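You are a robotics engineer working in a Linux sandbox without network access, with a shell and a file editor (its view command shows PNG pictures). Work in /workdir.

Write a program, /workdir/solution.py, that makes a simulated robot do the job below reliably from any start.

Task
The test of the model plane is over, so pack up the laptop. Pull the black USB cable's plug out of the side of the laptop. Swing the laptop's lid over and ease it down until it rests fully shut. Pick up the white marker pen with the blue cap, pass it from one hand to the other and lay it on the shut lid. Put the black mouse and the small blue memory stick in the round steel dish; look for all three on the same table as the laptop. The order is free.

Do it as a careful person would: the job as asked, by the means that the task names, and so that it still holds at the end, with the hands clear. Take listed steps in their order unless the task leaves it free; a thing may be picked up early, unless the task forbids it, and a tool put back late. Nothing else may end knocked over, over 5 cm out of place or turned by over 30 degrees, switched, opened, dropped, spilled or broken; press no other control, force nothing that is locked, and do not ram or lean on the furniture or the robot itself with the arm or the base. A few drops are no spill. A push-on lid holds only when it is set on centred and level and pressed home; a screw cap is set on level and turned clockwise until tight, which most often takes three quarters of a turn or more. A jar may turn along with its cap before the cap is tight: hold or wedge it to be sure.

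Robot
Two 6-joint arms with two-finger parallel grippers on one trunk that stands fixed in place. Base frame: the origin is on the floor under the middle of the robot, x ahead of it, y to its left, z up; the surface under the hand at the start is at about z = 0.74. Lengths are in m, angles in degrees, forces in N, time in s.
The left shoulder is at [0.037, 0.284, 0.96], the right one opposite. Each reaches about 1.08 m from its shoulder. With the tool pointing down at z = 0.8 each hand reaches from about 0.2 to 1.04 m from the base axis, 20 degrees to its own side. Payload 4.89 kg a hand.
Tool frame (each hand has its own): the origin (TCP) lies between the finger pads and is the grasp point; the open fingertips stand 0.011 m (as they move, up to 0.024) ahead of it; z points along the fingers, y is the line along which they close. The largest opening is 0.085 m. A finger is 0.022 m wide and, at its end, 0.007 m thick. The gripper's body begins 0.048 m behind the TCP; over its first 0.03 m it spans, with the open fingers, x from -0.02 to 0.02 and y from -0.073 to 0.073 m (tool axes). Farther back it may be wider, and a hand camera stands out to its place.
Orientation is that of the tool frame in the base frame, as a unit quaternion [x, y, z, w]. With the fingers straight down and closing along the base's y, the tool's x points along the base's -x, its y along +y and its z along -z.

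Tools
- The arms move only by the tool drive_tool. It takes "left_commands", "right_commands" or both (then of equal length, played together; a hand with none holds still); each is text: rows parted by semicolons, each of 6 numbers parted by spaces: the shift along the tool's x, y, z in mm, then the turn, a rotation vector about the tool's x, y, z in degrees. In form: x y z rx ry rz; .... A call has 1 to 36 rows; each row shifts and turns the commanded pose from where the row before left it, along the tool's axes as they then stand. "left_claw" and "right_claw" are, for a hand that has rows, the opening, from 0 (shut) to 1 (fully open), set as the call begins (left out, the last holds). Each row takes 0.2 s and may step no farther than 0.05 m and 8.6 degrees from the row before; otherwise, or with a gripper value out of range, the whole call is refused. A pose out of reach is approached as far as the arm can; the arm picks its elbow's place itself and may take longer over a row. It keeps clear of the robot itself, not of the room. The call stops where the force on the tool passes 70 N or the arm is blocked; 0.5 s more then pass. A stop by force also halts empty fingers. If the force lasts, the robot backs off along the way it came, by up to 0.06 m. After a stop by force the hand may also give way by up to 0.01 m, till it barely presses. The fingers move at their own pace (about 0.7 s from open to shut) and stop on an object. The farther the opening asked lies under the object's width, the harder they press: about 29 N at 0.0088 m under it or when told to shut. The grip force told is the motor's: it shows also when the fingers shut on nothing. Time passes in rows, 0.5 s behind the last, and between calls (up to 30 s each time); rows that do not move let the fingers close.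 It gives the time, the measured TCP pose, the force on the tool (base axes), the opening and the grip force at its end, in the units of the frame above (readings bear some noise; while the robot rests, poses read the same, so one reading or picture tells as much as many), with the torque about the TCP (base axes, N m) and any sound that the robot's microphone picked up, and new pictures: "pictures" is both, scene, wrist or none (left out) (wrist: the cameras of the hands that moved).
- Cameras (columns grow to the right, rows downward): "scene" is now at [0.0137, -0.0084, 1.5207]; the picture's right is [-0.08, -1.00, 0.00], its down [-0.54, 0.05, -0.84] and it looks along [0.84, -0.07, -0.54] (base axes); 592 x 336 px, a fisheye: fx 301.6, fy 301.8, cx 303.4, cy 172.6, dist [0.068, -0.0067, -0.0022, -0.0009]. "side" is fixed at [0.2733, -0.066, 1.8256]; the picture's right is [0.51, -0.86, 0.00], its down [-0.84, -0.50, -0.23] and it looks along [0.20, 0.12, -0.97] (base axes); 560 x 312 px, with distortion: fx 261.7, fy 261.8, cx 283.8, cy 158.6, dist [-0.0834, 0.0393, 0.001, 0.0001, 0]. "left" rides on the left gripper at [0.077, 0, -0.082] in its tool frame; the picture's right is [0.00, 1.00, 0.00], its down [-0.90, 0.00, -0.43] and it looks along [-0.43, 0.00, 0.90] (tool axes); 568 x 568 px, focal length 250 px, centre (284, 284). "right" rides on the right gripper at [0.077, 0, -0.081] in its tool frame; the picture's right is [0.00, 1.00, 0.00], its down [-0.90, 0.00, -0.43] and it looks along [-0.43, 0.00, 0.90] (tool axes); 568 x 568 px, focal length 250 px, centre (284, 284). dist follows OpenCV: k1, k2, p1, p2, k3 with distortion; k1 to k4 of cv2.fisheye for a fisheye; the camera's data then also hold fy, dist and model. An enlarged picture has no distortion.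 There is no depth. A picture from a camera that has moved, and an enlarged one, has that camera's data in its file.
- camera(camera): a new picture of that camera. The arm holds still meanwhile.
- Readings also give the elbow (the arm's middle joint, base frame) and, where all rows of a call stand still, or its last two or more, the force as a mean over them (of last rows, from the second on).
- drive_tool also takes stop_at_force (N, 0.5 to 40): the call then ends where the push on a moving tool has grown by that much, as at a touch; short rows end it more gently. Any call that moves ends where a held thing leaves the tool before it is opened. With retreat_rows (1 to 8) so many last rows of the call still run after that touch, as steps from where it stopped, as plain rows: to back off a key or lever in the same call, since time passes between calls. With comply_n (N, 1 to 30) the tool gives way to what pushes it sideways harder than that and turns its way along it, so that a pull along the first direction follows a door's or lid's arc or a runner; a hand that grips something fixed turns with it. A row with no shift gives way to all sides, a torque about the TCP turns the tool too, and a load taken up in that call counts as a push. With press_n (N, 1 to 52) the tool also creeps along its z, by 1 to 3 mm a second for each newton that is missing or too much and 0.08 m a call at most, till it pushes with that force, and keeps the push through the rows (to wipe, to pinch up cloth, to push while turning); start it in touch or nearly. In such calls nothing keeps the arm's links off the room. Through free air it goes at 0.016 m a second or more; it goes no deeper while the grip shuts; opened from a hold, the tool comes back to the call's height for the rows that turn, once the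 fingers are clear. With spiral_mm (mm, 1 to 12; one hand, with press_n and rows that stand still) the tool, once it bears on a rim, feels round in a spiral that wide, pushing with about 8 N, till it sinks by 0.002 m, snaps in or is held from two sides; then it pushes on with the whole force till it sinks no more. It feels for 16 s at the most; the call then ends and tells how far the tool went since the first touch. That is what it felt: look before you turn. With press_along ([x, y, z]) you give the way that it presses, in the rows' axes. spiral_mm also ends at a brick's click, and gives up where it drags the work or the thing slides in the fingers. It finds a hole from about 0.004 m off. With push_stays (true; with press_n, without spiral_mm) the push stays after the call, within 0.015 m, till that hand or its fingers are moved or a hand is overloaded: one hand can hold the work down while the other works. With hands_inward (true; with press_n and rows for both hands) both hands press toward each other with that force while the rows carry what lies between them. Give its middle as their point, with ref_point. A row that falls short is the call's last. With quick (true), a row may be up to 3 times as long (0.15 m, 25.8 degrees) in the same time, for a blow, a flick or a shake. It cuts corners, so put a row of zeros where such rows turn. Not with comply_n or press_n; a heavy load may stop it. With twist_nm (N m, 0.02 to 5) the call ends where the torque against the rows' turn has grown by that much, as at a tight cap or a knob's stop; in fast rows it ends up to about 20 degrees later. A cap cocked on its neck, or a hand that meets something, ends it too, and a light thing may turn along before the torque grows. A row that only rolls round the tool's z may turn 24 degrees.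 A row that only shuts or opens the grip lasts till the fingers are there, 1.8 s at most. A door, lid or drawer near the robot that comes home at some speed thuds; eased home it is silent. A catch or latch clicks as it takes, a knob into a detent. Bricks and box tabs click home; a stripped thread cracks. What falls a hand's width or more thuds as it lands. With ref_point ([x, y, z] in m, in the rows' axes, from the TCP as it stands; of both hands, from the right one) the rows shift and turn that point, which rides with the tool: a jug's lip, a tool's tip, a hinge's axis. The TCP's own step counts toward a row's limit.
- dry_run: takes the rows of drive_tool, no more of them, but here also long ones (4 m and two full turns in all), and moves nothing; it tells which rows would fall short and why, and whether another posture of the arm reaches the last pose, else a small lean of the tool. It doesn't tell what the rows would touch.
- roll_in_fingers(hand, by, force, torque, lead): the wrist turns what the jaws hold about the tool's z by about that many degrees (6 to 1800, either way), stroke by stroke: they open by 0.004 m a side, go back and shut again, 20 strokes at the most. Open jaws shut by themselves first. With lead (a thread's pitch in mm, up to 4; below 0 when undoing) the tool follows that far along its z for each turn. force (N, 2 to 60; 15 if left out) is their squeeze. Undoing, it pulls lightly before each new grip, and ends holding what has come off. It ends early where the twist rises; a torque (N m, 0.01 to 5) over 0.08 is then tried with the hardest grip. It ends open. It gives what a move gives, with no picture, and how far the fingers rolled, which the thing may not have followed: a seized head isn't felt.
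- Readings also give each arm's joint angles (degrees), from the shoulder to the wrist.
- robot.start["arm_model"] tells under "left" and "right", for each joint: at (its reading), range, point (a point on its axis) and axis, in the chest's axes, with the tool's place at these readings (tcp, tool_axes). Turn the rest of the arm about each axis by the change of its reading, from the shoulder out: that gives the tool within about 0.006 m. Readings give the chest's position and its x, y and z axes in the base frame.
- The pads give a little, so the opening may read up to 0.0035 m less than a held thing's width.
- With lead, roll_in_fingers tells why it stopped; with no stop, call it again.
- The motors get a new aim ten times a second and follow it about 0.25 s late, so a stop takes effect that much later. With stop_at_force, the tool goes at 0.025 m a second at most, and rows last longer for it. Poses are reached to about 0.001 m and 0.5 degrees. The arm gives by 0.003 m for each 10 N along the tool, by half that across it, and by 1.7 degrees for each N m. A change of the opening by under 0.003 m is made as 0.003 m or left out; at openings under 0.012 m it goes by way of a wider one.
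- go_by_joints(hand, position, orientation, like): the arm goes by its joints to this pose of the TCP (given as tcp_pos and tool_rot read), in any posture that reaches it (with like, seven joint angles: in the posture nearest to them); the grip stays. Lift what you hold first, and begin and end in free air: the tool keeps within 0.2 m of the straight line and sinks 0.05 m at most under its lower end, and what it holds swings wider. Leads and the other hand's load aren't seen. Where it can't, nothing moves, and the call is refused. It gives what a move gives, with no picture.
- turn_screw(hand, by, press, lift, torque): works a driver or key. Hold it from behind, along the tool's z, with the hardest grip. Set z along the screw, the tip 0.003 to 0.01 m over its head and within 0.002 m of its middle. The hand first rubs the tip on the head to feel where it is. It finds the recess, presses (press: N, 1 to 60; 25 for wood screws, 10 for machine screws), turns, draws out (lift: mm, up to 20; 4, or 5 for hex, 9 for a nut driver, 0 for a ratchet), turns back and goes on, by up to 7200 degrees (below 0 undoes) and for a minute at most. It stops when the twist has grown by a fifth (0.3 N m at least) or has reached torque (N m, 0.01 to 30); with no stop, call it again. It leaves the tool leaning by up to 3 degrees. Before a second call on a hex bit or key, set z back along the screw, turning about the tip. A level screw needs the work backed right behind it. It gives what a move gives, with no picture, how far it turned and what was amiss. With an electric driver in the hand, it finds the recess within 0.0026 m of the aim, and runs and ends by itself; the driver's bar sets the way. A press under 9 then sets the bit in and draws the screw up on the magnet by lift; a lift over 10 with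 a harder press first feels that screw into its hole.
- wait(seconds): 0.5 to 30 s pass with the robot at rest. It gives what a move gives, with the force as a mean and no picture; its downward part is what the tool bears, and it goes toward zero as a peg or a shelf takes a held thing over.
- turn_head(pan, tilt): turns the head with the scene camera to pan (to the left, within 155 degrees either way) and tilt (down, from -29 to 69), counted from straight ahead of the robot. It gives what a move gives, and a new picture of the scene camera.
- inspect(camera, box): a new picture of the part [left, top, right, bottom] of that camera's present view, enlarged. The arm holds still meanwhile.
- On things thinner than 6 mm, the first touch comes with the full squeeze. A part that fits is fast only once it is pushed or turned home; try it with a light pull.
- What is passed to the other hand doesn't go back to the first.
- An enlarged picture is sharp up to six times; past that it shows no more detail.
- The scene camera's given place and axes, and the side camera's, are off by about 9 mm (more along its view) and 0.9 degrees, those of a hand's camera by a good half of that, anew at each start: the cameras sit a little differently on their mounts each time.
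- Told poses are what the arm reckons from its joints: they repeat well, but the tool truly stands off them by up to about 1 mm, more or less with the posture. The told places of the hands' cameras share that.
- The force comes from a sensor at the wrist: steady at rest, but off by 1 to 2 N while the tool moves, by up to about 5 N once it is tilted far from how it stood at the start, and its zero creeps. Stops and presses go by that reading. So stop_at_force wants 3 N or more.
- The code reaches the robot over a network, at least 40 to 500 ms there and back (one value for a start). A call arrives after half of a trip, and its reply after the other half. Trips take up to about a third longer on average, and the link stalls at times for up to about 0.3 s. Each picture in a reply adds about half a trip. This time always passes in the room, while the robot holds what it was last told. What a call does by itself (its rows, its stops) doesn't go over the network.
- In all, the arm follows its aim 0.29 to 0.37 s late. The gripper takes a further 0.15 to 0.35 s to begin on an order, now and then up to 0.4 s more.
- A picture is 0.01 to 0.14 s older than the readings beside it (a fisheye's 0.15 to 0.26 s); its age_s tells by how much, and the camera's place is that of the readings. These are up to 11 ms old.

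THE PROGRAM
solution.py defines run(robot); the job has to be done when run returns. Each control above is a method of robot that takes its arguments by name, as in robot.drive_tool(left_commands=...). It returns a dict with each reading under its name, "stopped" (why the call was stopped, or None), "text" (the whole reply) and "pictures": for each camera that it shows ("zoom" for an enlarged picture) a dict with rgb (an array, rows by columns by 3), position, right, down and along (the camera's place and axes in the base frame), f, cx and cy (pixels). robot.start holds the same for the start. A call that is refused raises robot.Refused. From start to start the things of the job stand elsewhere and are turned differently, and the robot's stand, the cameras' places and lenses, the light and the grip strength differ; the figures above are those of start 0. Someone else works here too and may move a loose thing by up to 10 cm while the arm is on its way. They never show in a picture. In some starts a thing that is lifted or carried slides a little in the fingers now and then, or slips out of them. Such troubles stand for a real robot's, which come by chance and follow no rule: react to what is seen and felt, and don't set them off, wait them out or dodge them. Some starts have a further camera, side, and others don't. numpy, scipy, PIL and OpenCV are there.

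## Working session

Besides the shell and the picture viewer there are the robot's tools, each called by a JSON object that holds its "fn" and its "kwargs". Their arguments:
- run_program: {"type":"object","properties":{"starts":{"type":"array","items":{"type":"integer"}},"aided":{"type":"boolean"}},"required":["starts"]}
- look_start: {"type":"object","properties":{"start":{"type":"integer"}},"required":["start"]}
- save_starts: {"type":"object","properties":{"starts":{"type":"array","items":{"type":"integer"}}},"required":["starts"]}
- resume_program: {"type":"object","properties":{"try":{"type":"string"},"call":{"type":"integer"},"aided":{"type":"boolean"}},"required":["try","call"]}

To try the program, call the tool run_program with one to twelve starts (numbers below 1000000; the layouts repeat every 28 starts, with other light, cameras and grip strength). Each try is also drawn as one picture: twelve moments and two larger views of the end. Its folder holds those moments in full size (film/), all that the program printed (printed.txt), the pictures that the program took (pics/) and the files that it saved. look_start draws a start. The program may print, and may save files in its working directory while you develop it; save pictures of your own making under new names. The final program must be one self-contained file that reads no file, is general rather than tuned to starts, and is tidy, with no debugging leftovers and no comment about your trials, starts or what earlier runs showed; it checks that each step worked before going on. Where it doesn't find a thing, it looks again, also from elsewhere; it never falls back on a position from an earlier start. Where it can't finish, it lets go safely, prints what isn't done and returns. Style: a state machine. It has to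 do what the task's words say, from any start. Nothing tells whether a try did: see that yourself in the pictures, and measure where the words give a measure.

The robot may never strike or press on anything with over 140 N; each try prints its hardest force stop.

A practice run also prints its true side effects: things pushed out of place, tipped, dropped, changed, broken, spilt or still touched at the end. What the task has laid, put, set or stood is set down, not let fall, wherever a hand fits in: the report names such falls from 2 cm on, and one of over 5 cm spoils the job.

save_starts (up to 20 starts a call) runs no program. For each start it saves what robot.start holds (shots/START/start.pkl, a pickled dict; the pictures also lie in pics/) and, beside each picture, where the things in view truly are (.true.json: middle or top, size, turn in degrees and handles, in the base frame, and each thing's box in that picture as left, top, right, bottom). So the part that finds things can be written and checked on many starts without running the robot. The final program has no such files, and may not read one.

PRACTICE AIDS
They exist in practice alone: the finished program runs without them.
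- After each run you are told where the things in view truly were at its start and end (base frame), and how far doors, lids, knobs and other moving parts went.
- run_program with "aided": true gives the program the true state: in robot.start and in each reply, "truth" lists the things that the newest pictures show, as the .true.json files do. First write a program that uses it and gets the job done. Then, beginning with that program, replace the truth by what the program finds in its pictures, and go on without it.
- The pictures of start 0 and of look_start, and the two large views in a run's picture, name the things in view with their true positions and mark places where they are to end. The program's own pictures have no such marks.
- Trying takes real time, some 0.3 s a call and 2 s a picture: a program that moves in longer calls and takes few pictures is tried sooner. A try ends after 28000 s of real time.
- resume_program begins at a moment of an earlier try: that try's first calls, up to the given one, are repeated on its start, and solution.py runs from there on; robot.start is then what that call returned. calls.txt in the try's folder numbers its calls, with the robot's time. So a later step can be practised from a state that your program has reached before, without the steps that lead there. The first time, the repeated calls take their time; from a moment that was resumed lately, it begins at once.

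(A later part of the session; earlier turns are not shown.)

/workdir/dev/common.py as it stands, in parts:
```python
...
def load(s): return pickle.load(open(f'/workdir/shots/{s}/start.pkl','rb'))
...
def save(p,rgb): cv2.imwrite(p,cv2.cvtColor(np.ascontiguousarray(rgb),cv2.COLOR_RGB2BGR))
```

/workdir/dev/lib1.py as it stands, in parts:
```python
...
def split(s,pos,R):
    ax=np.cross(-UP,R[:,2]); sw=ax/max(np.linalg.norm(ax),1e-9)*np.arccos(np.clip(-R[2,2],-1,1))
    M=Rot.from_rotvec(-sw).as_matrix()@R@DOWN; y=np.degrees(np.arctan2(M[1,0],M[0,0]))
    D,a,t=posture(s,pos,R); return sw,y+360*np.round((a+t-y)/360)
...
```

{"fn": "run_program", "kwargs": {"starts": [236,237,238,239,240,241,242], "aided": false}}

```text
start 236: the program ran to its end; ended at 486 s after 237 calls; force stops 0; side effects: none; picture: runs/034_start236/film.png
truly, at the start (base frame, m): large data plug middle [0.503, -0.002, 0.748], turned 1.0 degrees; laptop lid middle [0.573, 0.17, 0.859], turned to 108.1 degrees (shut 0.0, open 130.0); marker pen middle [0.391, 0.36, 0.749], turned -174.0 degrees; laptop middle [0.431, 0.167, 0.747], turned 91.0 degrees; wireless mouse middle [0.336, -0.141, 0.758], turned 69.0 degrees; dish top [0.899, -0.001, 0.754], turned 91.0 degrees; usb stick middle [0.3, -0.24, 0.744], turned 90.0 degrees; steel parts dish middle [0.899, -0.001, 0.761], turned 91.0 degrees; small data plug middle [0.512, -0.179, 0.754], turned -159.0 degrees; cross servo horn middle [0.499, -0.132, 0.742], turned 130.0 degrees; cross servo horn middle [0.47, -0.158, 0.742], turned 112.0 degrees; soldering heat dial middle [0.553, 0.47, 0.788], turned to -100.0 degrees (shut -100.0, open 100.0); power bank middle [0.584, -0.093, 0.748], turned 87.0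 degrees; servo power plug middle [0.502, -0.078, 0.748], turned -93.0 degrees; usb data cable middle [0.464, -0.098, 0.747]; soldering station middle [0.485, 0.45, 0.786], turned 90.0 degrees
truly, at the end (base frame, m): large data plug middle [0.508, -0.026, 0.744], turned -7.0 degrees; laptop lid middle [0.431, 0.167, 0.76], turned to -0.0 degrees (shut 0.0, open 130.0); marker pen middle [0.431, 0.162, 0.77], turned -176.0 degrees; laptop middle [0.431, 0.167, 0.747], turned 91.0 degrees; wireless mouse middle [0.886, 0.008, 0.772], turned -137.0 degrees; dish top [0.899, -0.001, 0.754], turned 91.0 degrees; usb stick middle [0.921, -0.031, 0.758], turned -137.0 degrees; steel parts dish middle [0.899, -0.001, 0.761], turned 91.0 degrees; rudder middle [0.615, -0.491, 0.834], turned to 0.0 degrees (shut 0.0, open 30.0); soldering iron middle [0.515, 0.57, 0.785], turned -180.0 degrees; hot glue gun plug middle [0.322, 0.7, 0.818], turned 90.0 degrees; soldering station plug middle [0.322, 0.45, 0.818], turned 90.0 degrees; soldering station middle [0.485, 0.45, 0.786], turned 90.0 degrees; soldering iron stand middle [0.49, 0.57, 0.77], turned 90.0 degrees; left elevator middle [0.533, -0.521, 0.76], turned to -0.0 degrees (shut 0.0, open 30.0); hot glue gun cord middle [0.394, 0.684, 0.748]
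truly, parts that move: laptop lid turns from 0 (shut) to 130 (open) degrees: 108.1 at the start, -0 to 108.1 on the way, -0 at the end; soldering heat dial turns from -100 (shut) to 100 (open) degrees: -100 at the start, -100 to -100 on the way, -100 at the end; rudder turns from 0 (shut) to 30 (open) degrees: 0 at the start, 0 to 0 on the way, 0 at the end; left elevator turns from 0 (shut) to 30 (open) degrees: -0 at the start, -0 to -0 on the way, -0 at the end; left aileron turns from 0 (shut) to 30 (open) degrees: -0 at the start, -0 to -0 on the way, -0 at the end; semicolon key slides from 0 (shut) to 1 (open) mm: -0 at the start, -0 to -0 on the way, -0 at the end; letter l key slides from 0 (shut) to 1 (open) mm: -0 at the start, -0 to -0 on the way, -0 at the end; letter p key slides from 0 (shut) to 1 (open) mm: -0 at the start, -0 to -0 on the way, -0 at the end
The laptop is packed up.

start 237: the program ran to its end; ended at 567 s after 254 calls; force stops 0; side effects: none; picture: runs/034_start237/film.png
truly, at the start (base frame, m): large data plug middle [0.563, -0.017, 0.748], turned 0.0 degrees; laptop lid middle [0.637, 0.153, 0.859], turned to 108.0 degrees (shut 0.0, open 130.0); marker pen middle [0.47, 0.35, 0.749], turned -180.0 degrees; laptop middle [0.495, 0.153, 0.747], turned 90.0 degrees; wireless mouse middle [0.436, -0.141, 0.758], turned 69.0 degrees; dish top [0.954, -0.02, 0.754], turned -87.0 degrees; usb stick middle [0.4, -0.24, 0.744], turned 90.0 degrees; steel parts dish middle [0.954, -0.02, 0.761], turned -87.0 degrees; small data plug middle [0.612, -0.179, 0.754], turned -159.0 degrees; letter x key middle [0.506, 0.225, 0.756], slid to -0.0 (shut 0.0, open 0.001); letter d key middle [0.525, 0.216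, 0.756], slid to -0.0 (shut 0.0, open 0.001); letter s key middle [0.525, 0.234, 0.756], slid to -0.0 (shut 0.0, open 0.001); letter c key middle [0.506, 0.206, 0.756], slid to -0.0 (shut 0.0, open 0.001); letter z key middle [0.506, 0.244, 0.756], slid to -0.0 (shut 0.0, open 0.001); letter f key middle [0.525, 0.197, 0.756], slid to -0.0 (shut 0.0, open 0.001); alt key middle [0.485, 0.227, 0.756], slid to -0.0 (shut 0.0, open 0.001)
truly, at the end (base frame, m): large data plug middle [0.566, -0.052, 0.746], turned -8.0 degrees; laptop lid middle [0.495, 0.154, 0.76], turned to -0.0 degrees (shut 0.0, open 130.0); marker pen middle [0.494, 0.153, 0.772], turned 179.0 degrees; laptop middle [0.495, 0.154, 0.747], turned 90.0 degrees; wireless mouse middle [0.937, -0.012, 0.772], turned 42.0 degrees; dish top [0.954, -0.02, 0.754], turned -87.0 degrees; usb stick middle [0.976, -0.049, 0.758], turned -140.0 degrees; steel parts dish middle [0.954, -0.02, 0.761], turned -87.0 degrees; hot glue gun plug middle [0.422, 0.7, 0.818], turned 90.0 degrees; soldering station middle [0.585, 0.45, 0.786], turned 90.0 degrees; soldering iron middle [0.615, 0.57, 0.785], turned -180.0 degrees; hot glue gun cord middle [0.494, 0.684, 0.748]; soldering station cord middle [0.469, 0.445, 0.752]; soldering iron stand middle [0.59, 0.57, 0.77], turned 90.0 degrees; rudder middle [0.715, -0.491, 0.834], turned to 0.0 degrees (shut 0.0, open 30.0); left elevator middle [0.633, -0.521, 0.76], turned to -0.0 degrees (shut 0.0, open 30.0)
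truly, parts that move: laptop lid turns from 0 (shut) to 130 (open) degrees: 108 at the start, -0 to 108 on the way, -0 at the end; letter x key slides from 0 (shut) to 1 (open) mm: -0 at the start, -0 to -0 on the way, -0 at the end; letter d key slides from 0 (shut) to 1 (open) mm: -0 at the start, -0 to -0 on the way, -0 at the end; letter s key slides from 0 (shut) to 1 (open) mm: -0 at the start, -0 to -0 on the way, -0 at the end; letter c key slides from 0 (shut) to 1 (open) mm: -0 at the start, -0 to -0 on the way, -0 at the end; letter z key slides from 0 (shut) to 1 (open) mm: -0 at the start, -0 to -0 on the way, -0 at the end; letter f key slides from 0 (shut) to 1 (open) mm: -0 at the start, -0 to -0 on the way, -0 at the end; alt key slides from 0 (shut) to 1 (open) mm: -0 at the start, -0 to -0 on the way, -0 at the end
FETCH: the marker slipped out of the left hand
The laptop is packed up.

start 238: the program ran to its end; ended at 474 s after 217 calls; force stops 0; side effects: none; picture: runs/034_start238/film.png
truly, at the start (base frame, m): large data plug middle [0.563, -0.117, 0.748], turned 0.0 degrees; laptop lid middle [0.637, 0.053, 0.859], turned to 108.0 degrees (shut 0.0, open 130.0); marker pen middle [0.47, 0.25, 0.749], turned -180.0 degrees; laptop middle [0.495, 0.053, 0.747], turned 90.0 degrees; wireless mouse middle [0.436, -0.241, 0.758], turned 69.0 degrees; dish top [1.025, -0.096, 0.754], turned 96.0 degrees; usb stick middle [0.4, -0.34, 0.744], turned 90.0 degrees; steel parts dish middle [1.025, -0.096, 0.761], turned 96.0 degrees; letter q key middle [0.544, 0.159, 0.756], slid to -0.0 (shut 0.0, open 0.001); letter w key middle [0.544, 0.14, 0.756], slid to -0.0 (shut 0.0, open 0.001); letter a key middle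 [0.525, 0.153, 0.756], slid to -0.0 (shut 0.0, open 0.001); letter s key middle [0.525, 0.134, 0.756], slid to -0.0 (shut 0.0, open 0.001); two key middle [0.563, 0.15, 0.756], slid to -0.0 (shut 0.0, open 0.001); one key middle [0.563, 0.168, 0.756], slid to -0.0 (shut 0.0, open 0.001); letter e key middle [0.544, 0.121, 0.756], slid to -0.0 (shut 0.0, open 0.001); tab key middle [0.544, 0.183, 0.756], slid to -0.0 (shut 0.0, open 0.001)
truly, at the end (base frame, m): large data plug middle [0.565, -0.152, 0.746], turned -8.0 degrees; laptop lid middle [0.495, 0.053, 0.76], turned to -0.0 degrees (shut 0.0, open 130.0); marker pen middle [0.494, 0.048, 0.77], turned -179.0 degrees; laptop middle [0.495, 0.053, 0.747], turned 90.0 degrees; wireless mouse middle [1.013, -0.084, 0.772], turned -145.0 degrees; dish top [1.025, -0.096, 0.754], turned 96.0 degrees; usb stick middle [1.043, -0.128, 0.758], turned 35.0 degrees; steel parts dish middle [1.025, -0.096, 0.761], turned 96.0 degrees; hot glue gun plug middle [0.422, 0.6, 0.818], turned 90.0 degrees; left aileron middle [0.507, -0.465, 0.768], turned to -0.0 degrees (shut 0.0, open 30.0); hot glue gun cord middle [0.494, 0.584, 0.748]; soldering station plug middle [0.422, 0.35, 0.818], turned 90.0 degrees; short flat screwdriver middle [0.412, -0.491, 0.747], turned 98.0 degrees; short cross-head screwdriver middle [0.422, -0.485, 0.747], turned 98.0 degrees; wide flat screwdriver middle [0.444, -0.474, 0.748], turned 98.0 degrees; narrow flat screwdriver middle [0.432, -0.476, 0.748], turned 98.0 degrees
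truly, parts that move: laptop lid turns from 0 (shut) to 130 (open) degrees: 108 at the start, -0 to 108 on the way, -0 at the end; letter q key slides from 0 (shut) to 1 (open) mm: -0 at the start, -0 to -0 on the way, -0 at the end; letter w key slides from 0 (shut) to 1 (open) mm: -0 at the start, -0 to -0 on the way, -0 at the end; letter a key slides from 0 (shut) to 1 (open) mm: -0 at the start, -0 to -0 on the way, -0 at the end; letter s key slides from 0 (shut) to 1 (open) mm: -0 at the start, -0 to -0 on the way, -0 at the end; two key slides from 0 (shut) to 1 (open) mm: -0 at the start, -0 to -0 on the way, -0 at the end; one key slides from 0 (shut) to 1 (open) mm: -0 at the start, -0 to -0 on the way, -0 at the end; letter e key slides from 0 (shut) to 1 (open) mm: -0 at the start, -0 to -0 on the way, -0 at the end
The laptop is packed up.

start 239: the program ran to its end; ended at 467 s after 217 calls; force stops 0; side effects: none; picture: runs/034_start239/film.png
truly, at the start (base frame, m): large data plug middle [0.613, -0.067, 0.748], turned 0.0 degrees; laptop lid middle [0.687, 0.103, 0.859], turned to 108.0 degrees (shut 0.0, open 130.0); marker pen middle [0.52, 0.3, 0.749], turned -180.0 degrees; laptop middle [0.545, 0.103, 0.747], turned 90.0 degrees; wireless mouse middle [0.486, -0.191, 0.758], turned 69.0 degrees; dish top [1.002, -0.063, 0.754], turned 174.0 degrees; usb stick middle [0.45, -0.29, 0.744], turned 90.0 degrees; steel parts dish middle [1.002, -0.063, 0.761], turned 174.0 degrees; right mouse button middle [0.504, -0.172, 0.764], slid to -0.0 (shut 0.0, open 0.001); left mouse button middle [0.485, -0.165, 0.764], slid to -0.0 (shut 0.0, open 0.001); mouse wheel middle [0.496, -0.166, 0.761], turned to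 -0.0 degrees (shut 0.0, open 360.0); left aileron middle [0.557, -0.415, 0.768], turned to -0.0 degrees (shut 0.0, open 30.0); small data plug middle [0.662, -0.229, 0.754], turned -159.0 degrees; servo power cable middle [0.571, -0.172, 0.746]; usb data cable middle [0.595, -0.166, 0.746]; cross servo horn middle [0.62, -0.208, 0.742], turned 112.0 degrees
truly, at the end (base frame, m): large data plug middle [0.614, -0.102, 0.746], turned -7.0 degrees; laptop lid middle [0.545, 0.104, 0.76], turned to -0.0 degrees (shut 0.0, open 130.0); marker pen middle [0.545, 0.1, 0.77], turned -177.0 degrees; laptop middle [0.545, 0.104, 0.747], turned 90.0 degrees; wireless mouse middle [0.984, -0.053, 0.772], turned 37.0 degrees; dish top [1.001, -0.062, 0.754], turned 174.0 degrees; usb stick middle [1.019, -0.094, 0.758], turned 37.0 degrees; steel parts dish middle [1.001, -0.062, 0.761], turned 174.0 degrees; soldering station plug middle [0.472, 0.4, 0.818], turned 90.0 degrees; short flat screwdriver middle [0.462, -0.441, 0.747], turned 98.0 degrees; long cross-head screwdriver middle [0.449, -0.433, 0.748], turned 98.0 degrees; short cross-head screwdriver middle [0.472, -0.435, 0.747], turned 98.0 degrees; narrow flat screwdriver middle [0.482, -0.426, 0.748], turned 98.0 degrees; wide flat screwdriver middle [0.494, -0.424, 0.748], turned 98.0 degrees; left aileron middle [0.557, -0.415, 0.768], turned to -0.0 degrees (shut 0.0, open 30.0); screwdriver case middle [0.469, -0.424, 0.747], turned 98.0 degrees
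truly, parts that move: laptop lid turns from 0 (shut) to 130 (open) degrees: 108 at the start, -0 to 108 on the way, -0 at the end; right mouse button slides from 0 (shut) to 1 (open) mm: -0 at the start, -0 to -0 on the way, -0 at the end; left mouse button slides from 0 (shut) to 1 (open) mm: -0 at the start, -0 to -0 on the way, -0 at the end; mouse wheel turns from 0 (shut) to 360 (open) degrees: -0 at the start, -0 to -0 on the way, -0 at the end; left aileron turns from 0 (shut) to 30 (open) degrees: -0 at the start, -0 to -0 on the way, -0 at the end; screwdriver case lid turns from 0 (shut) to 180 (open) degrees: 180 at the start, 180 to 180 on the way, 180 at the end; seven key slides from 0 (shut) to 1 (open) mm: -0 at the start, -0 to -0 on the way, -0 at the end; eight key slides from 0 (shut) to 1 (open) mm: -0 at the start, -0 to -0 on the way, -0 at the end
The laptop is packed up.

start 240: the program ran to its end; ended at 474 s after 247 calls; force stops 0; side effects: none; picture: runs/034_start240/film.png
truly, at the start (base frame, m): large data plug middle [0.513, -0.067, 0.748], turned 0.0 degrees; laptop lid middle [0.587, 0.103, 0.859], turned to 108.0 degrees (shut 0.0, open 130.0); marker pen middle [0.374, 0.302, 0.749], turned 176.0 degrees; laptop middle [0.445, 0.103, 0.747], turned 90.0 degrees; wireless mouse middle [0.386, -0.191, 0.758], turned 69.0 degrees; dish top [0.86, -0.065, 0.754], turned 90.0 degrees; usb stick middle [0.35, -0.29, 0.744], turned 90.0 degrees; steel parts dish middle [0.86, -0.065, 0.761], turned 90.0 degrees; small data plug middle [0.562, -0.229, 0.754], turned -159.0 degrees; right mouse button middle [0.404, -0.172, 0.764], slid to -0.0 (shut 0.0, open 0.001); usb data cable middle [0.495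, -0.166, 0.746]; cross servo horn middle [0.52, -0.208, 0.742], turned 112.0 degrees; servo power cable middle [0.471, -0.172, 0.746]; mouse wheel middle [0.396, -0.166, 0.761], turned to -0.0 degrees (shut 0.0, open 360.0); cross servo horn middle [0.549, -0.182, 0.742], turned 130.0 degrees; left mouse button middle [0.385, -0.165, 0.764], slid to -0.0 (shut 0.0, open 0.001)
truly, at the end (base frame, m): large data plug middle [0.515, -0.095, 0.745], turned -8.0 degrees; laptop lid middle [0.445, 0.103, 0.76], turned to -0.0 degrees (shut 0.0, open 130.0); marker pen middle [0.446, 0.099, 0.77], turned 180.0 degrees; laptop middle [0.445, 0.103, 0.747], turned 90.0 degrees; wireless mouse middle [0.848, -0.052, 0.772], turned -140.0 degrees; dish top [0.86, -0.065, 0.754], turned 90.0 degrees; usb stick middle [0.882, -0.092, 0.758], turned -140.0 degrees; steel parts dish middle [0.86, -0.065, 0.761], turned 90.0 degrees; hot glue gun plug middle [0.372, 0.65, 0.818], turned 90.0 degrees; soldering station plug middle [0.372, 0.4, 0.818], turned 90.0 degrees; rudder middle [0.665, -0.541, 0.834], turned to 0.0 degrees (shut 0.0, open 30.0); soldering iron middle [0.565, 0.52, 0.785], turned -180.0 degrees; hot glue gun cord middle [0.444, 0.634, 0.748]; left elevator middle [0.583, -0.571, 0.76], turned to -0.0 degrees (shut 0.0, open 30.0); soldering iron stand middle [0.54, 0.52, 0.77], turned 90.0 degrees; soldering station middle [0.535, 0.4, 0.786], turned 90.0 degrees
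truly, parts that move: laptop lid turns from 0 (shut) to 130 (open) degrees: 108 at the start, -0 to 108 on the way, -0 at the end; right mouse button slides from 0 (shut) to 1 (open) mm: -0 at the start, -0 to -0 on the way, -0 at the end; mouse wheel turns from 0 (shut) to 360 (open) degrees: -0 at the start, -0 to -0 on the way, -0 at the end; left mouse button slides from 0 (shut) to 1 (open) mm: -0 at the start, -0 to -0 on the way, -0 at the end; rudder turns from 0 (shut) to 30 (open) degrees: 0 at the start, 0 to 0 on the way, 0 at the end; left elevator turns from 0 (shut) to 30 (open) degrees: -0 at the start, -0 to -0 on the way, -0 at the end; left aileron turns from 0 (shut) to 30 (open) degrees: -0 at the start, -0 to -0 on the way, -0 at the end; multimeter dial turns from -60 (shut) to 60 (open) degrees: -60 at the start, -60 to -60 on the way, -60 at the end
GRASP: the memory stick no longer lies where it was
The laptop is packed up.

start 241: the program ran to its end; ended at 501 s after 252 calls; force stops 0; side effects: none; picture: runs/034_start241/film.png
truly, at the start (base frame, m): large data plug middle [0.663, -0.067, 0.748], turned 0.0 degrees; laptop lid middle [0.737, 0.103, 0.859], turned to 108.0 degrees (shut 0.0, open 130.0); marker pen middle [0.57, 0.3, 0.749], turned -180.0 degrees; laptop middle [0.595, 0.103, 0.747], turned 90.0 degrees; wireless mouse middle [0.536, -0.191, 0.758], turned 69.0 degrees; dish top [1.025, -0.052, 0.754], turned -179.0 degrees; usb stick middle [0.5, -0.29, 0.744], turned 90.0 degrees; steel parts dish middle [1.025, -0.052, 0.761], turned -179.0 degrees; small data plug middle [0.712, -0.229, 0.754], turned -159.0 degrees; right mouse button middle [0.554, -0.172, 0.764], slid to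 -0.0 (shut 0.0, open 0.001); mouse wheel middle [0.546, -0.166, 0.761], turned to -0.0 degrees (shut 0.0, open 360.0); left mouse button middle [0.535, -0.165, 0.764], slid to -0.0 (shut 0.0, open 0.001); servo power cable middle [0.621, -0.172, 0.746]; usb data cable middle [0.645, -0.166, 0.746]; cross servo horn middle [0.67, -0.208, 0.742], turned 112.0 degrees; cross servo horn middle [0.699, -0.182, 0.742], turned 130.0 degrees
truly, at the end (base frame, m): large data plug middle [0.665, -0.101, 0.746], turned -7.0 degrees; laptop lid middle [0.595, 0.104, 0.76], turned to -0.0 degrees (shut 0.0, open 130.0); marker pen middle [0.6, 0.103, 0.772], turned 180.0 degrees; laptop middle [0.595, 0.104, 0.747], turned 90.0 degrees; wireless mouse middle [1.007, -0.041, 0.772], turned 38.0 degrees; dish top [1.024, -0.051, 0.754], turned -179.0 degrees; usb stick middle [1.04, -0.085, 0.758], turned 37.0 degrees; steel parts dish middle [1.024, -0.051, 0.761], turned -179.0 degrees; soldering station plug middle [0.522, 0.4, 0.818], turned 90.0 degrees; long cross-head screwdriver middle [0.499, -0.433, 0.748], turned 98.0 degrees; short flat screwdriver middle [0.512, -0.441, 0.747], turned 98.0 degrees; short cross-head screwdriver middle [0.522, -0.435, 0.747], turned 98.0 degrees; hot glue gun cord middle [0.594, 0.634, 0.748]; narrow flat screwdriver middle [0.532, -0.426, 0.748], turned 98.0 degrees; wide flat screwdriver middle [0.544, -0.424, 0.748], turned 98.0 degrees; screwdriver case middle [0.519, -0.424, 0.747], turned 98.0 degrees
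truly, parts that move: laptop lid turns from 0 (shut) to 130 (open) degrees: 108 at the start, -0 to 108 on the way, -0 at the end; right mouse button slides from 0 (shut) to 1 (open) mm: -0 at the start, -0 to -0 on the way, -0 at the end; mouse wheel turns from 0 (shut) to 360 (open) degrees: -0 at the start, -0 to -0 on the way, -0 at the end; left mouse button slides from 0 (shut) to 1 (open) mm: -0 at the start, -0 to -0 on the way, -0 at the end; alt key slides from 0 (shut) to 1 (open) mm: -0 at the start, -0 to -0 on the way, -0 at the end; left aileron turns from 0 (shut) to 30 (open) degrees: -0 at the start, -0 to -0 on the way, -0 at the end; screwdriver case lid turns from 0 (shut) to 180 (open) degrees: 180 at the start, 180 to 180 on the way, 180 at the end; multimeter dial turns from -60 (shut) to 60 (open) degrees: -60 at the start, -60 to -60 on the way, -60 at the end
FETCH: the marker slipped out of the left hand
The laptop is packed up.

start 242: the program ran to its end; ended at 525 s after 251 calls; force stops 0; side effects: none; picture: runs/034_start242/film.png
truly, at the start (base frame, m): large data plug middle [0.613, -0.067, 0.748], turned 0.0 degrees; laptop lid middle [0.687, 0.103, 0.859], turned to 108.0 degrees (shut 0.0, open 130.0); marker pen middle [0.475, 0.316, 0.749], turned 4.0 degrees; laptop middle [0.545, 0.103, 0.747], turned 90.0 degrees; wireless mouse middle [0.486, -0.191, 0.758], turned 69.0 degrees; dish top [1.005, -0.045, 0.754], turned 89.0 degrees; usb stick middle [0.45, -0.29, 0.744], turned 90.0 degrees; steel parts dish middle [1.005, -0.045, 0.761], turned 89.0 degrees; right mouse button middle [0.504, -0.172, 0.764], slid to -0.0 (shut 0.0, open 0.001); left mouse button middle [0.485, -0.165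, 0.764], slid to -0.0 (shut 0.0, open 0.001); servo power cable middle [0.571, -0.172, 0.746]; usb data cable middle [0.595, -0.166, 0.746]; small data plug middle [0.662, -0.229, 0.754], turned -159.0 degrees; cross servo horn middle [0.62, -0.208, 0.742], turned 112.0 degrees; white jumper wire middle [0.597, -0.15, 0.741]; left aileron middle [0.557, -0.415, 0.768], turned to -0.0 degrees (shut 0.0, open 30.0)
truly, at the end (base frame, m): large data plug middle [0.615, -0.102, 0.746], turned -8.0 degrees; laptop lid middle [0.545, 0.103, 0.76], turned to -0.0 degrees (shut 0.0, open 130.0); marker pen middle [0.548, 0.103, 0.772], turned 0.0 degrees; laptop middle [0.545, 0.103, 0.747], turned 90.0 degrees; wireless mouse middle [0.992, -0.035, 0.772], turned 38.0 degrees; dish top [1.005, -0.045, 0.754], turned 89.0 degrees; usb stick middle [1.024, -0.074, 0.758], turned 38.0 degrees; steel parts dish middle [1.005, -0.045, 0.761], turned 89.0 degrees; hot glue gun plug middle [0.472, 0.65, 0.818], turned 90.0 degrees; soldering station plug middle [0.472, 0.4, 0.818], turned 90.0 degrees; hot glue gun cord middle [0.544, 0.634, 0.748]; short flat screwdriver middle [0.462, -0.441, 0.747], turned 98.0 degrees; long cross-head screwdriver middle [0.449, -0.433, 0.748], turned 98.0 degrees; short cross-head screwdriver middle [0.472, -0.435, 0.747], turned 98.0 degrees; narrow flat screwdriver middle [0.482, -0.426, 0.748], turned 98.0 degrees; wide flat screwdriver middle [0.494, -0.424, 0.748], turned 98.0 degrees
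truly, parts that move: laptop lid turns from 0 (shut) to 130 (open) degrees: 108 at the start, -0 to 108 on the way, -0 at the end; right mouse button slides from 0 (shut) to 1 (open) mm: -0 at the start, -0 to -0 on the way, -0 at the end; left mouse button slides from 0 (shut) to 1 (open) mm: -0 at the start, -0 to -0 on the way, -0 at the end; left aileron turns from 0 (shut) to 30 (open) degrees: -0 at the start, -0 to -0 on the way, -0 at the end; screwdriver case lid turns from 0 (shut) to 180 (open) degrees: 180 at the start, 180 to 180 on the way, 180 at the end; multimeter dial turns from -60 (shut) to 60 (open) degrees: -60 at the start, -60 to -60 on the way, -60 at the end; seven key slides from 0 (shut) to 1 (open) mm: -0 at the start, -0 to -0 on the way, -0 at the end; eight key slides from 0 (shut) to 1 (open) mm: -0 at the start, -0 to -0 on the way, -0 at the end
GRASP: the marker no longer lies where it was
The laptop is packed up.
```

View /workdir/runs/034_start236/film.png

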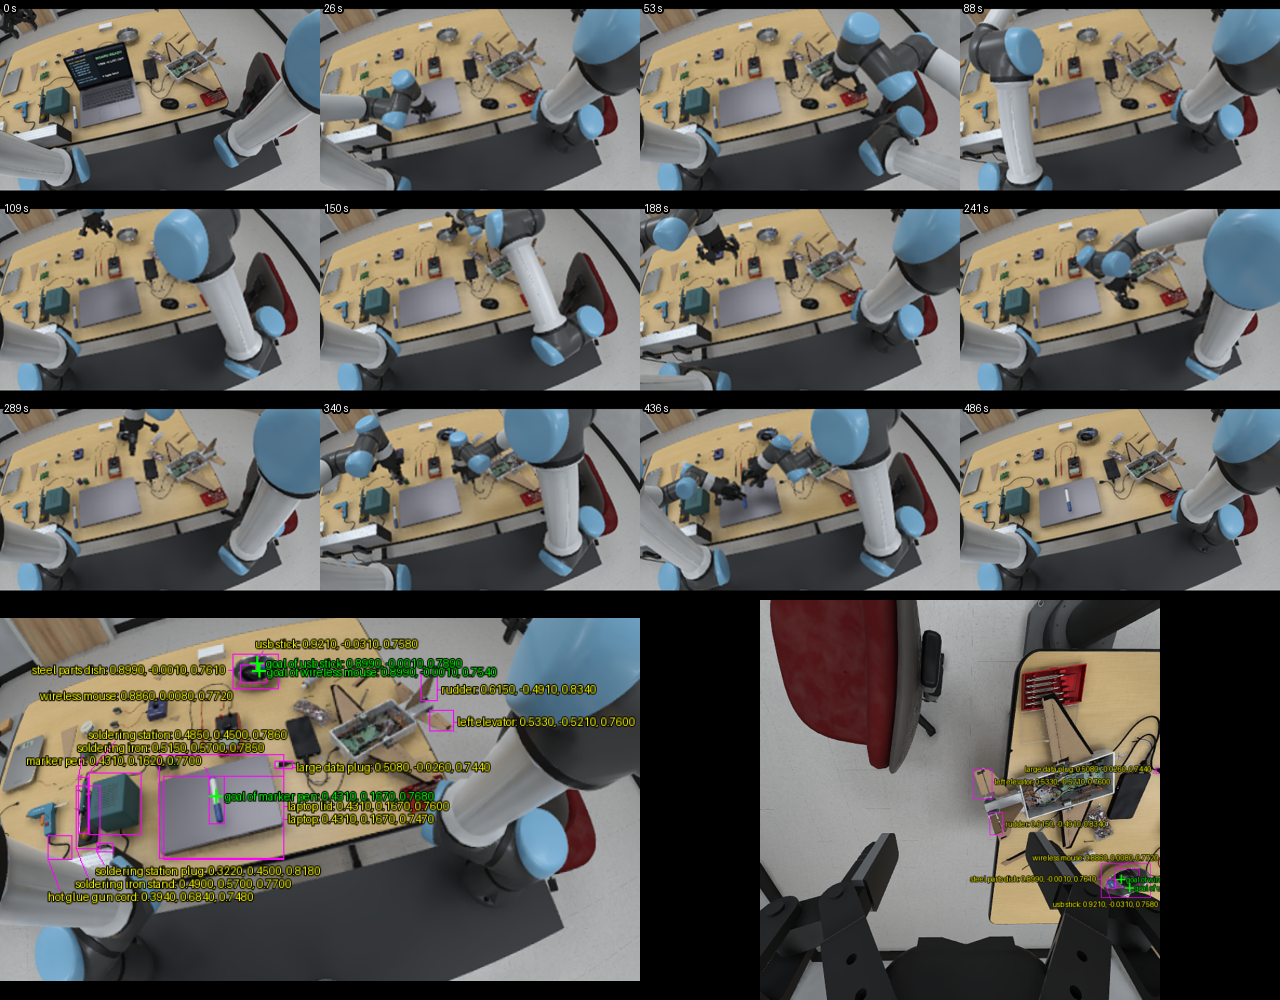

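```bash
cd /workdir; for s in 236 237 240 241 242; do echo == $s; cat runs/034_start$s/printed.txt; done; ls runs/034_start236; ls runs/034_start236/pics | tail -12; ls runs/034_start236/film; cat dev/t39.py
```

```text
== 236
The laptop is packed up.
== 237
FETCH: the marker slipped out of the left hand
The laptop is packed up.
== 240
GRASP: the memory stick no longer lies where it was
The laptop is packed up.
== 241
FETCH: the marker slipped out of the left hand
The laptop is packed up.
== 242
GRASP: the marker no longer lies where it was
The laptop is packed up.
calls.txt
film
film.png
pics
printed.txt
solution.py
261_right.json
261_right.png
263_right.json
263_right.png
265_right.json
265_right.png
267_right.json
267_right.png
269_right.json
269_right.png
271_right.json
271_right.png
00_0s.png
01_26s.png
02_53s.png
03_88s.png
04_109s.png
05_150s.png
06_188s.png
07_241s.png
08_289s.png
09_340s.png
10_436s.png
11_486s.png
# crops of the pictures after a call, about a point:  run call x y [count]
from rep import *
ims=[]
args=sys.argv[1:]
while args:
    run,call,x,y,n=args[:5]; args=args[5:]
    L=getlog(run); row=[]
    for i in range(int(call),len(L)):
        if L[i][0]!='camera': continue
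        d=list(L[i][2]['pictures'].values())[0]; p=Picture(d,np.ones(3,np.float32),None,np.zeros((0,4)))
        c=p.project(np.array([float(x),float(y),0.76]))
        if (c<70).any() or (c>498).any() or c[1]>420 or np.linalg.norm(p.pose.pos-[float(x),float(y),0.76])>0.42: continue
        c=c.astype(int); im=np.uint8((p.rgb/255)**0.6*255)[c[1]-70:c[1]+70,c[0]-70:c[0]+70]
        row.append(cv2.resize(im,(300,300),interpolation=cv2.INTER_CUBIC))
        if len(row)==int(n): break
    while len(row)<int(n): row.append(np.zeros((300,300,3),np.uint8))
    ims.append(np.hstack(row))
save('v/a.png',np.vstack(ims))
```

```bash
cd /workdir/dev; cat > t43.py <<'EOF'
# crops about a point from a try's saved hand pictures: folder x y  (last n in which it shows)
import sys, glob, json, numpy as np, cv2
from PIL import Image
rows=[]
args=sys.argv[1:]
while args:
    folder,x,y,n=args[:4]; args=args[4:]
    row=[]
    for f in sorted(glob.glob(f'/workdir/runs/{folder}/pics/*.json'),reverse=True):
        d=json.load(open(f))
        if 'position' not in d: 
            print(d.keys()); break
        R=np.column_stack([d['right'],d['down'],d['along']])
        P=np.array([float(x),float(y),0.748]); l=(P-np.array(d['position']))@R
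        if l[2]<0.05 or np.linalg.norm(l)>0.36: continue
        c=(d['f']*l[:2]/l[2]+[d['cx'],d['cy']]).astype(int)
        if (c<50).any() or (c>518).any() or c[1]>420: continue
        im=np.array(Image.open(f[:-5]+'.png').convert('RGB'))[c[1]-50:c[1]+50,c[0]-50:c[0]+50]
        im=cv2.resize(np.uint8((im/255)**0.7*255),(400,400),interpolation=cv2.INTER_CUBIC)
        cv2.putText(im,folder[-8:]+' '+f.split('/')[-1][:-5],(5,20),0,0.6,(255,0,0),2)
        row.append(im)
        if len(row)==int(n): break
    while len(row)<int(n): row.append(np.zeros((400,400,3),np.uint8))
    rows.append(np.hstack(row[::-1]))
Image.fromarray(np.vstack(rows)).save('v/a.png')
EOF
python3 t43.py 034_start236 0.505 -0.015 4 034_start240 0.514 -0.08 4; grep -n "stop_at_force.: 40\|stop_at_force=40" ../runs/034_start236/calls.txt | cut -c1-300; sed -n 1,3p ../runs/034_start236/calls.txt | cut -c1-200
```

```text
1 1.7 s drive_tool
2 4.8 s drive_tool
3 7.4 s drive_tool
```

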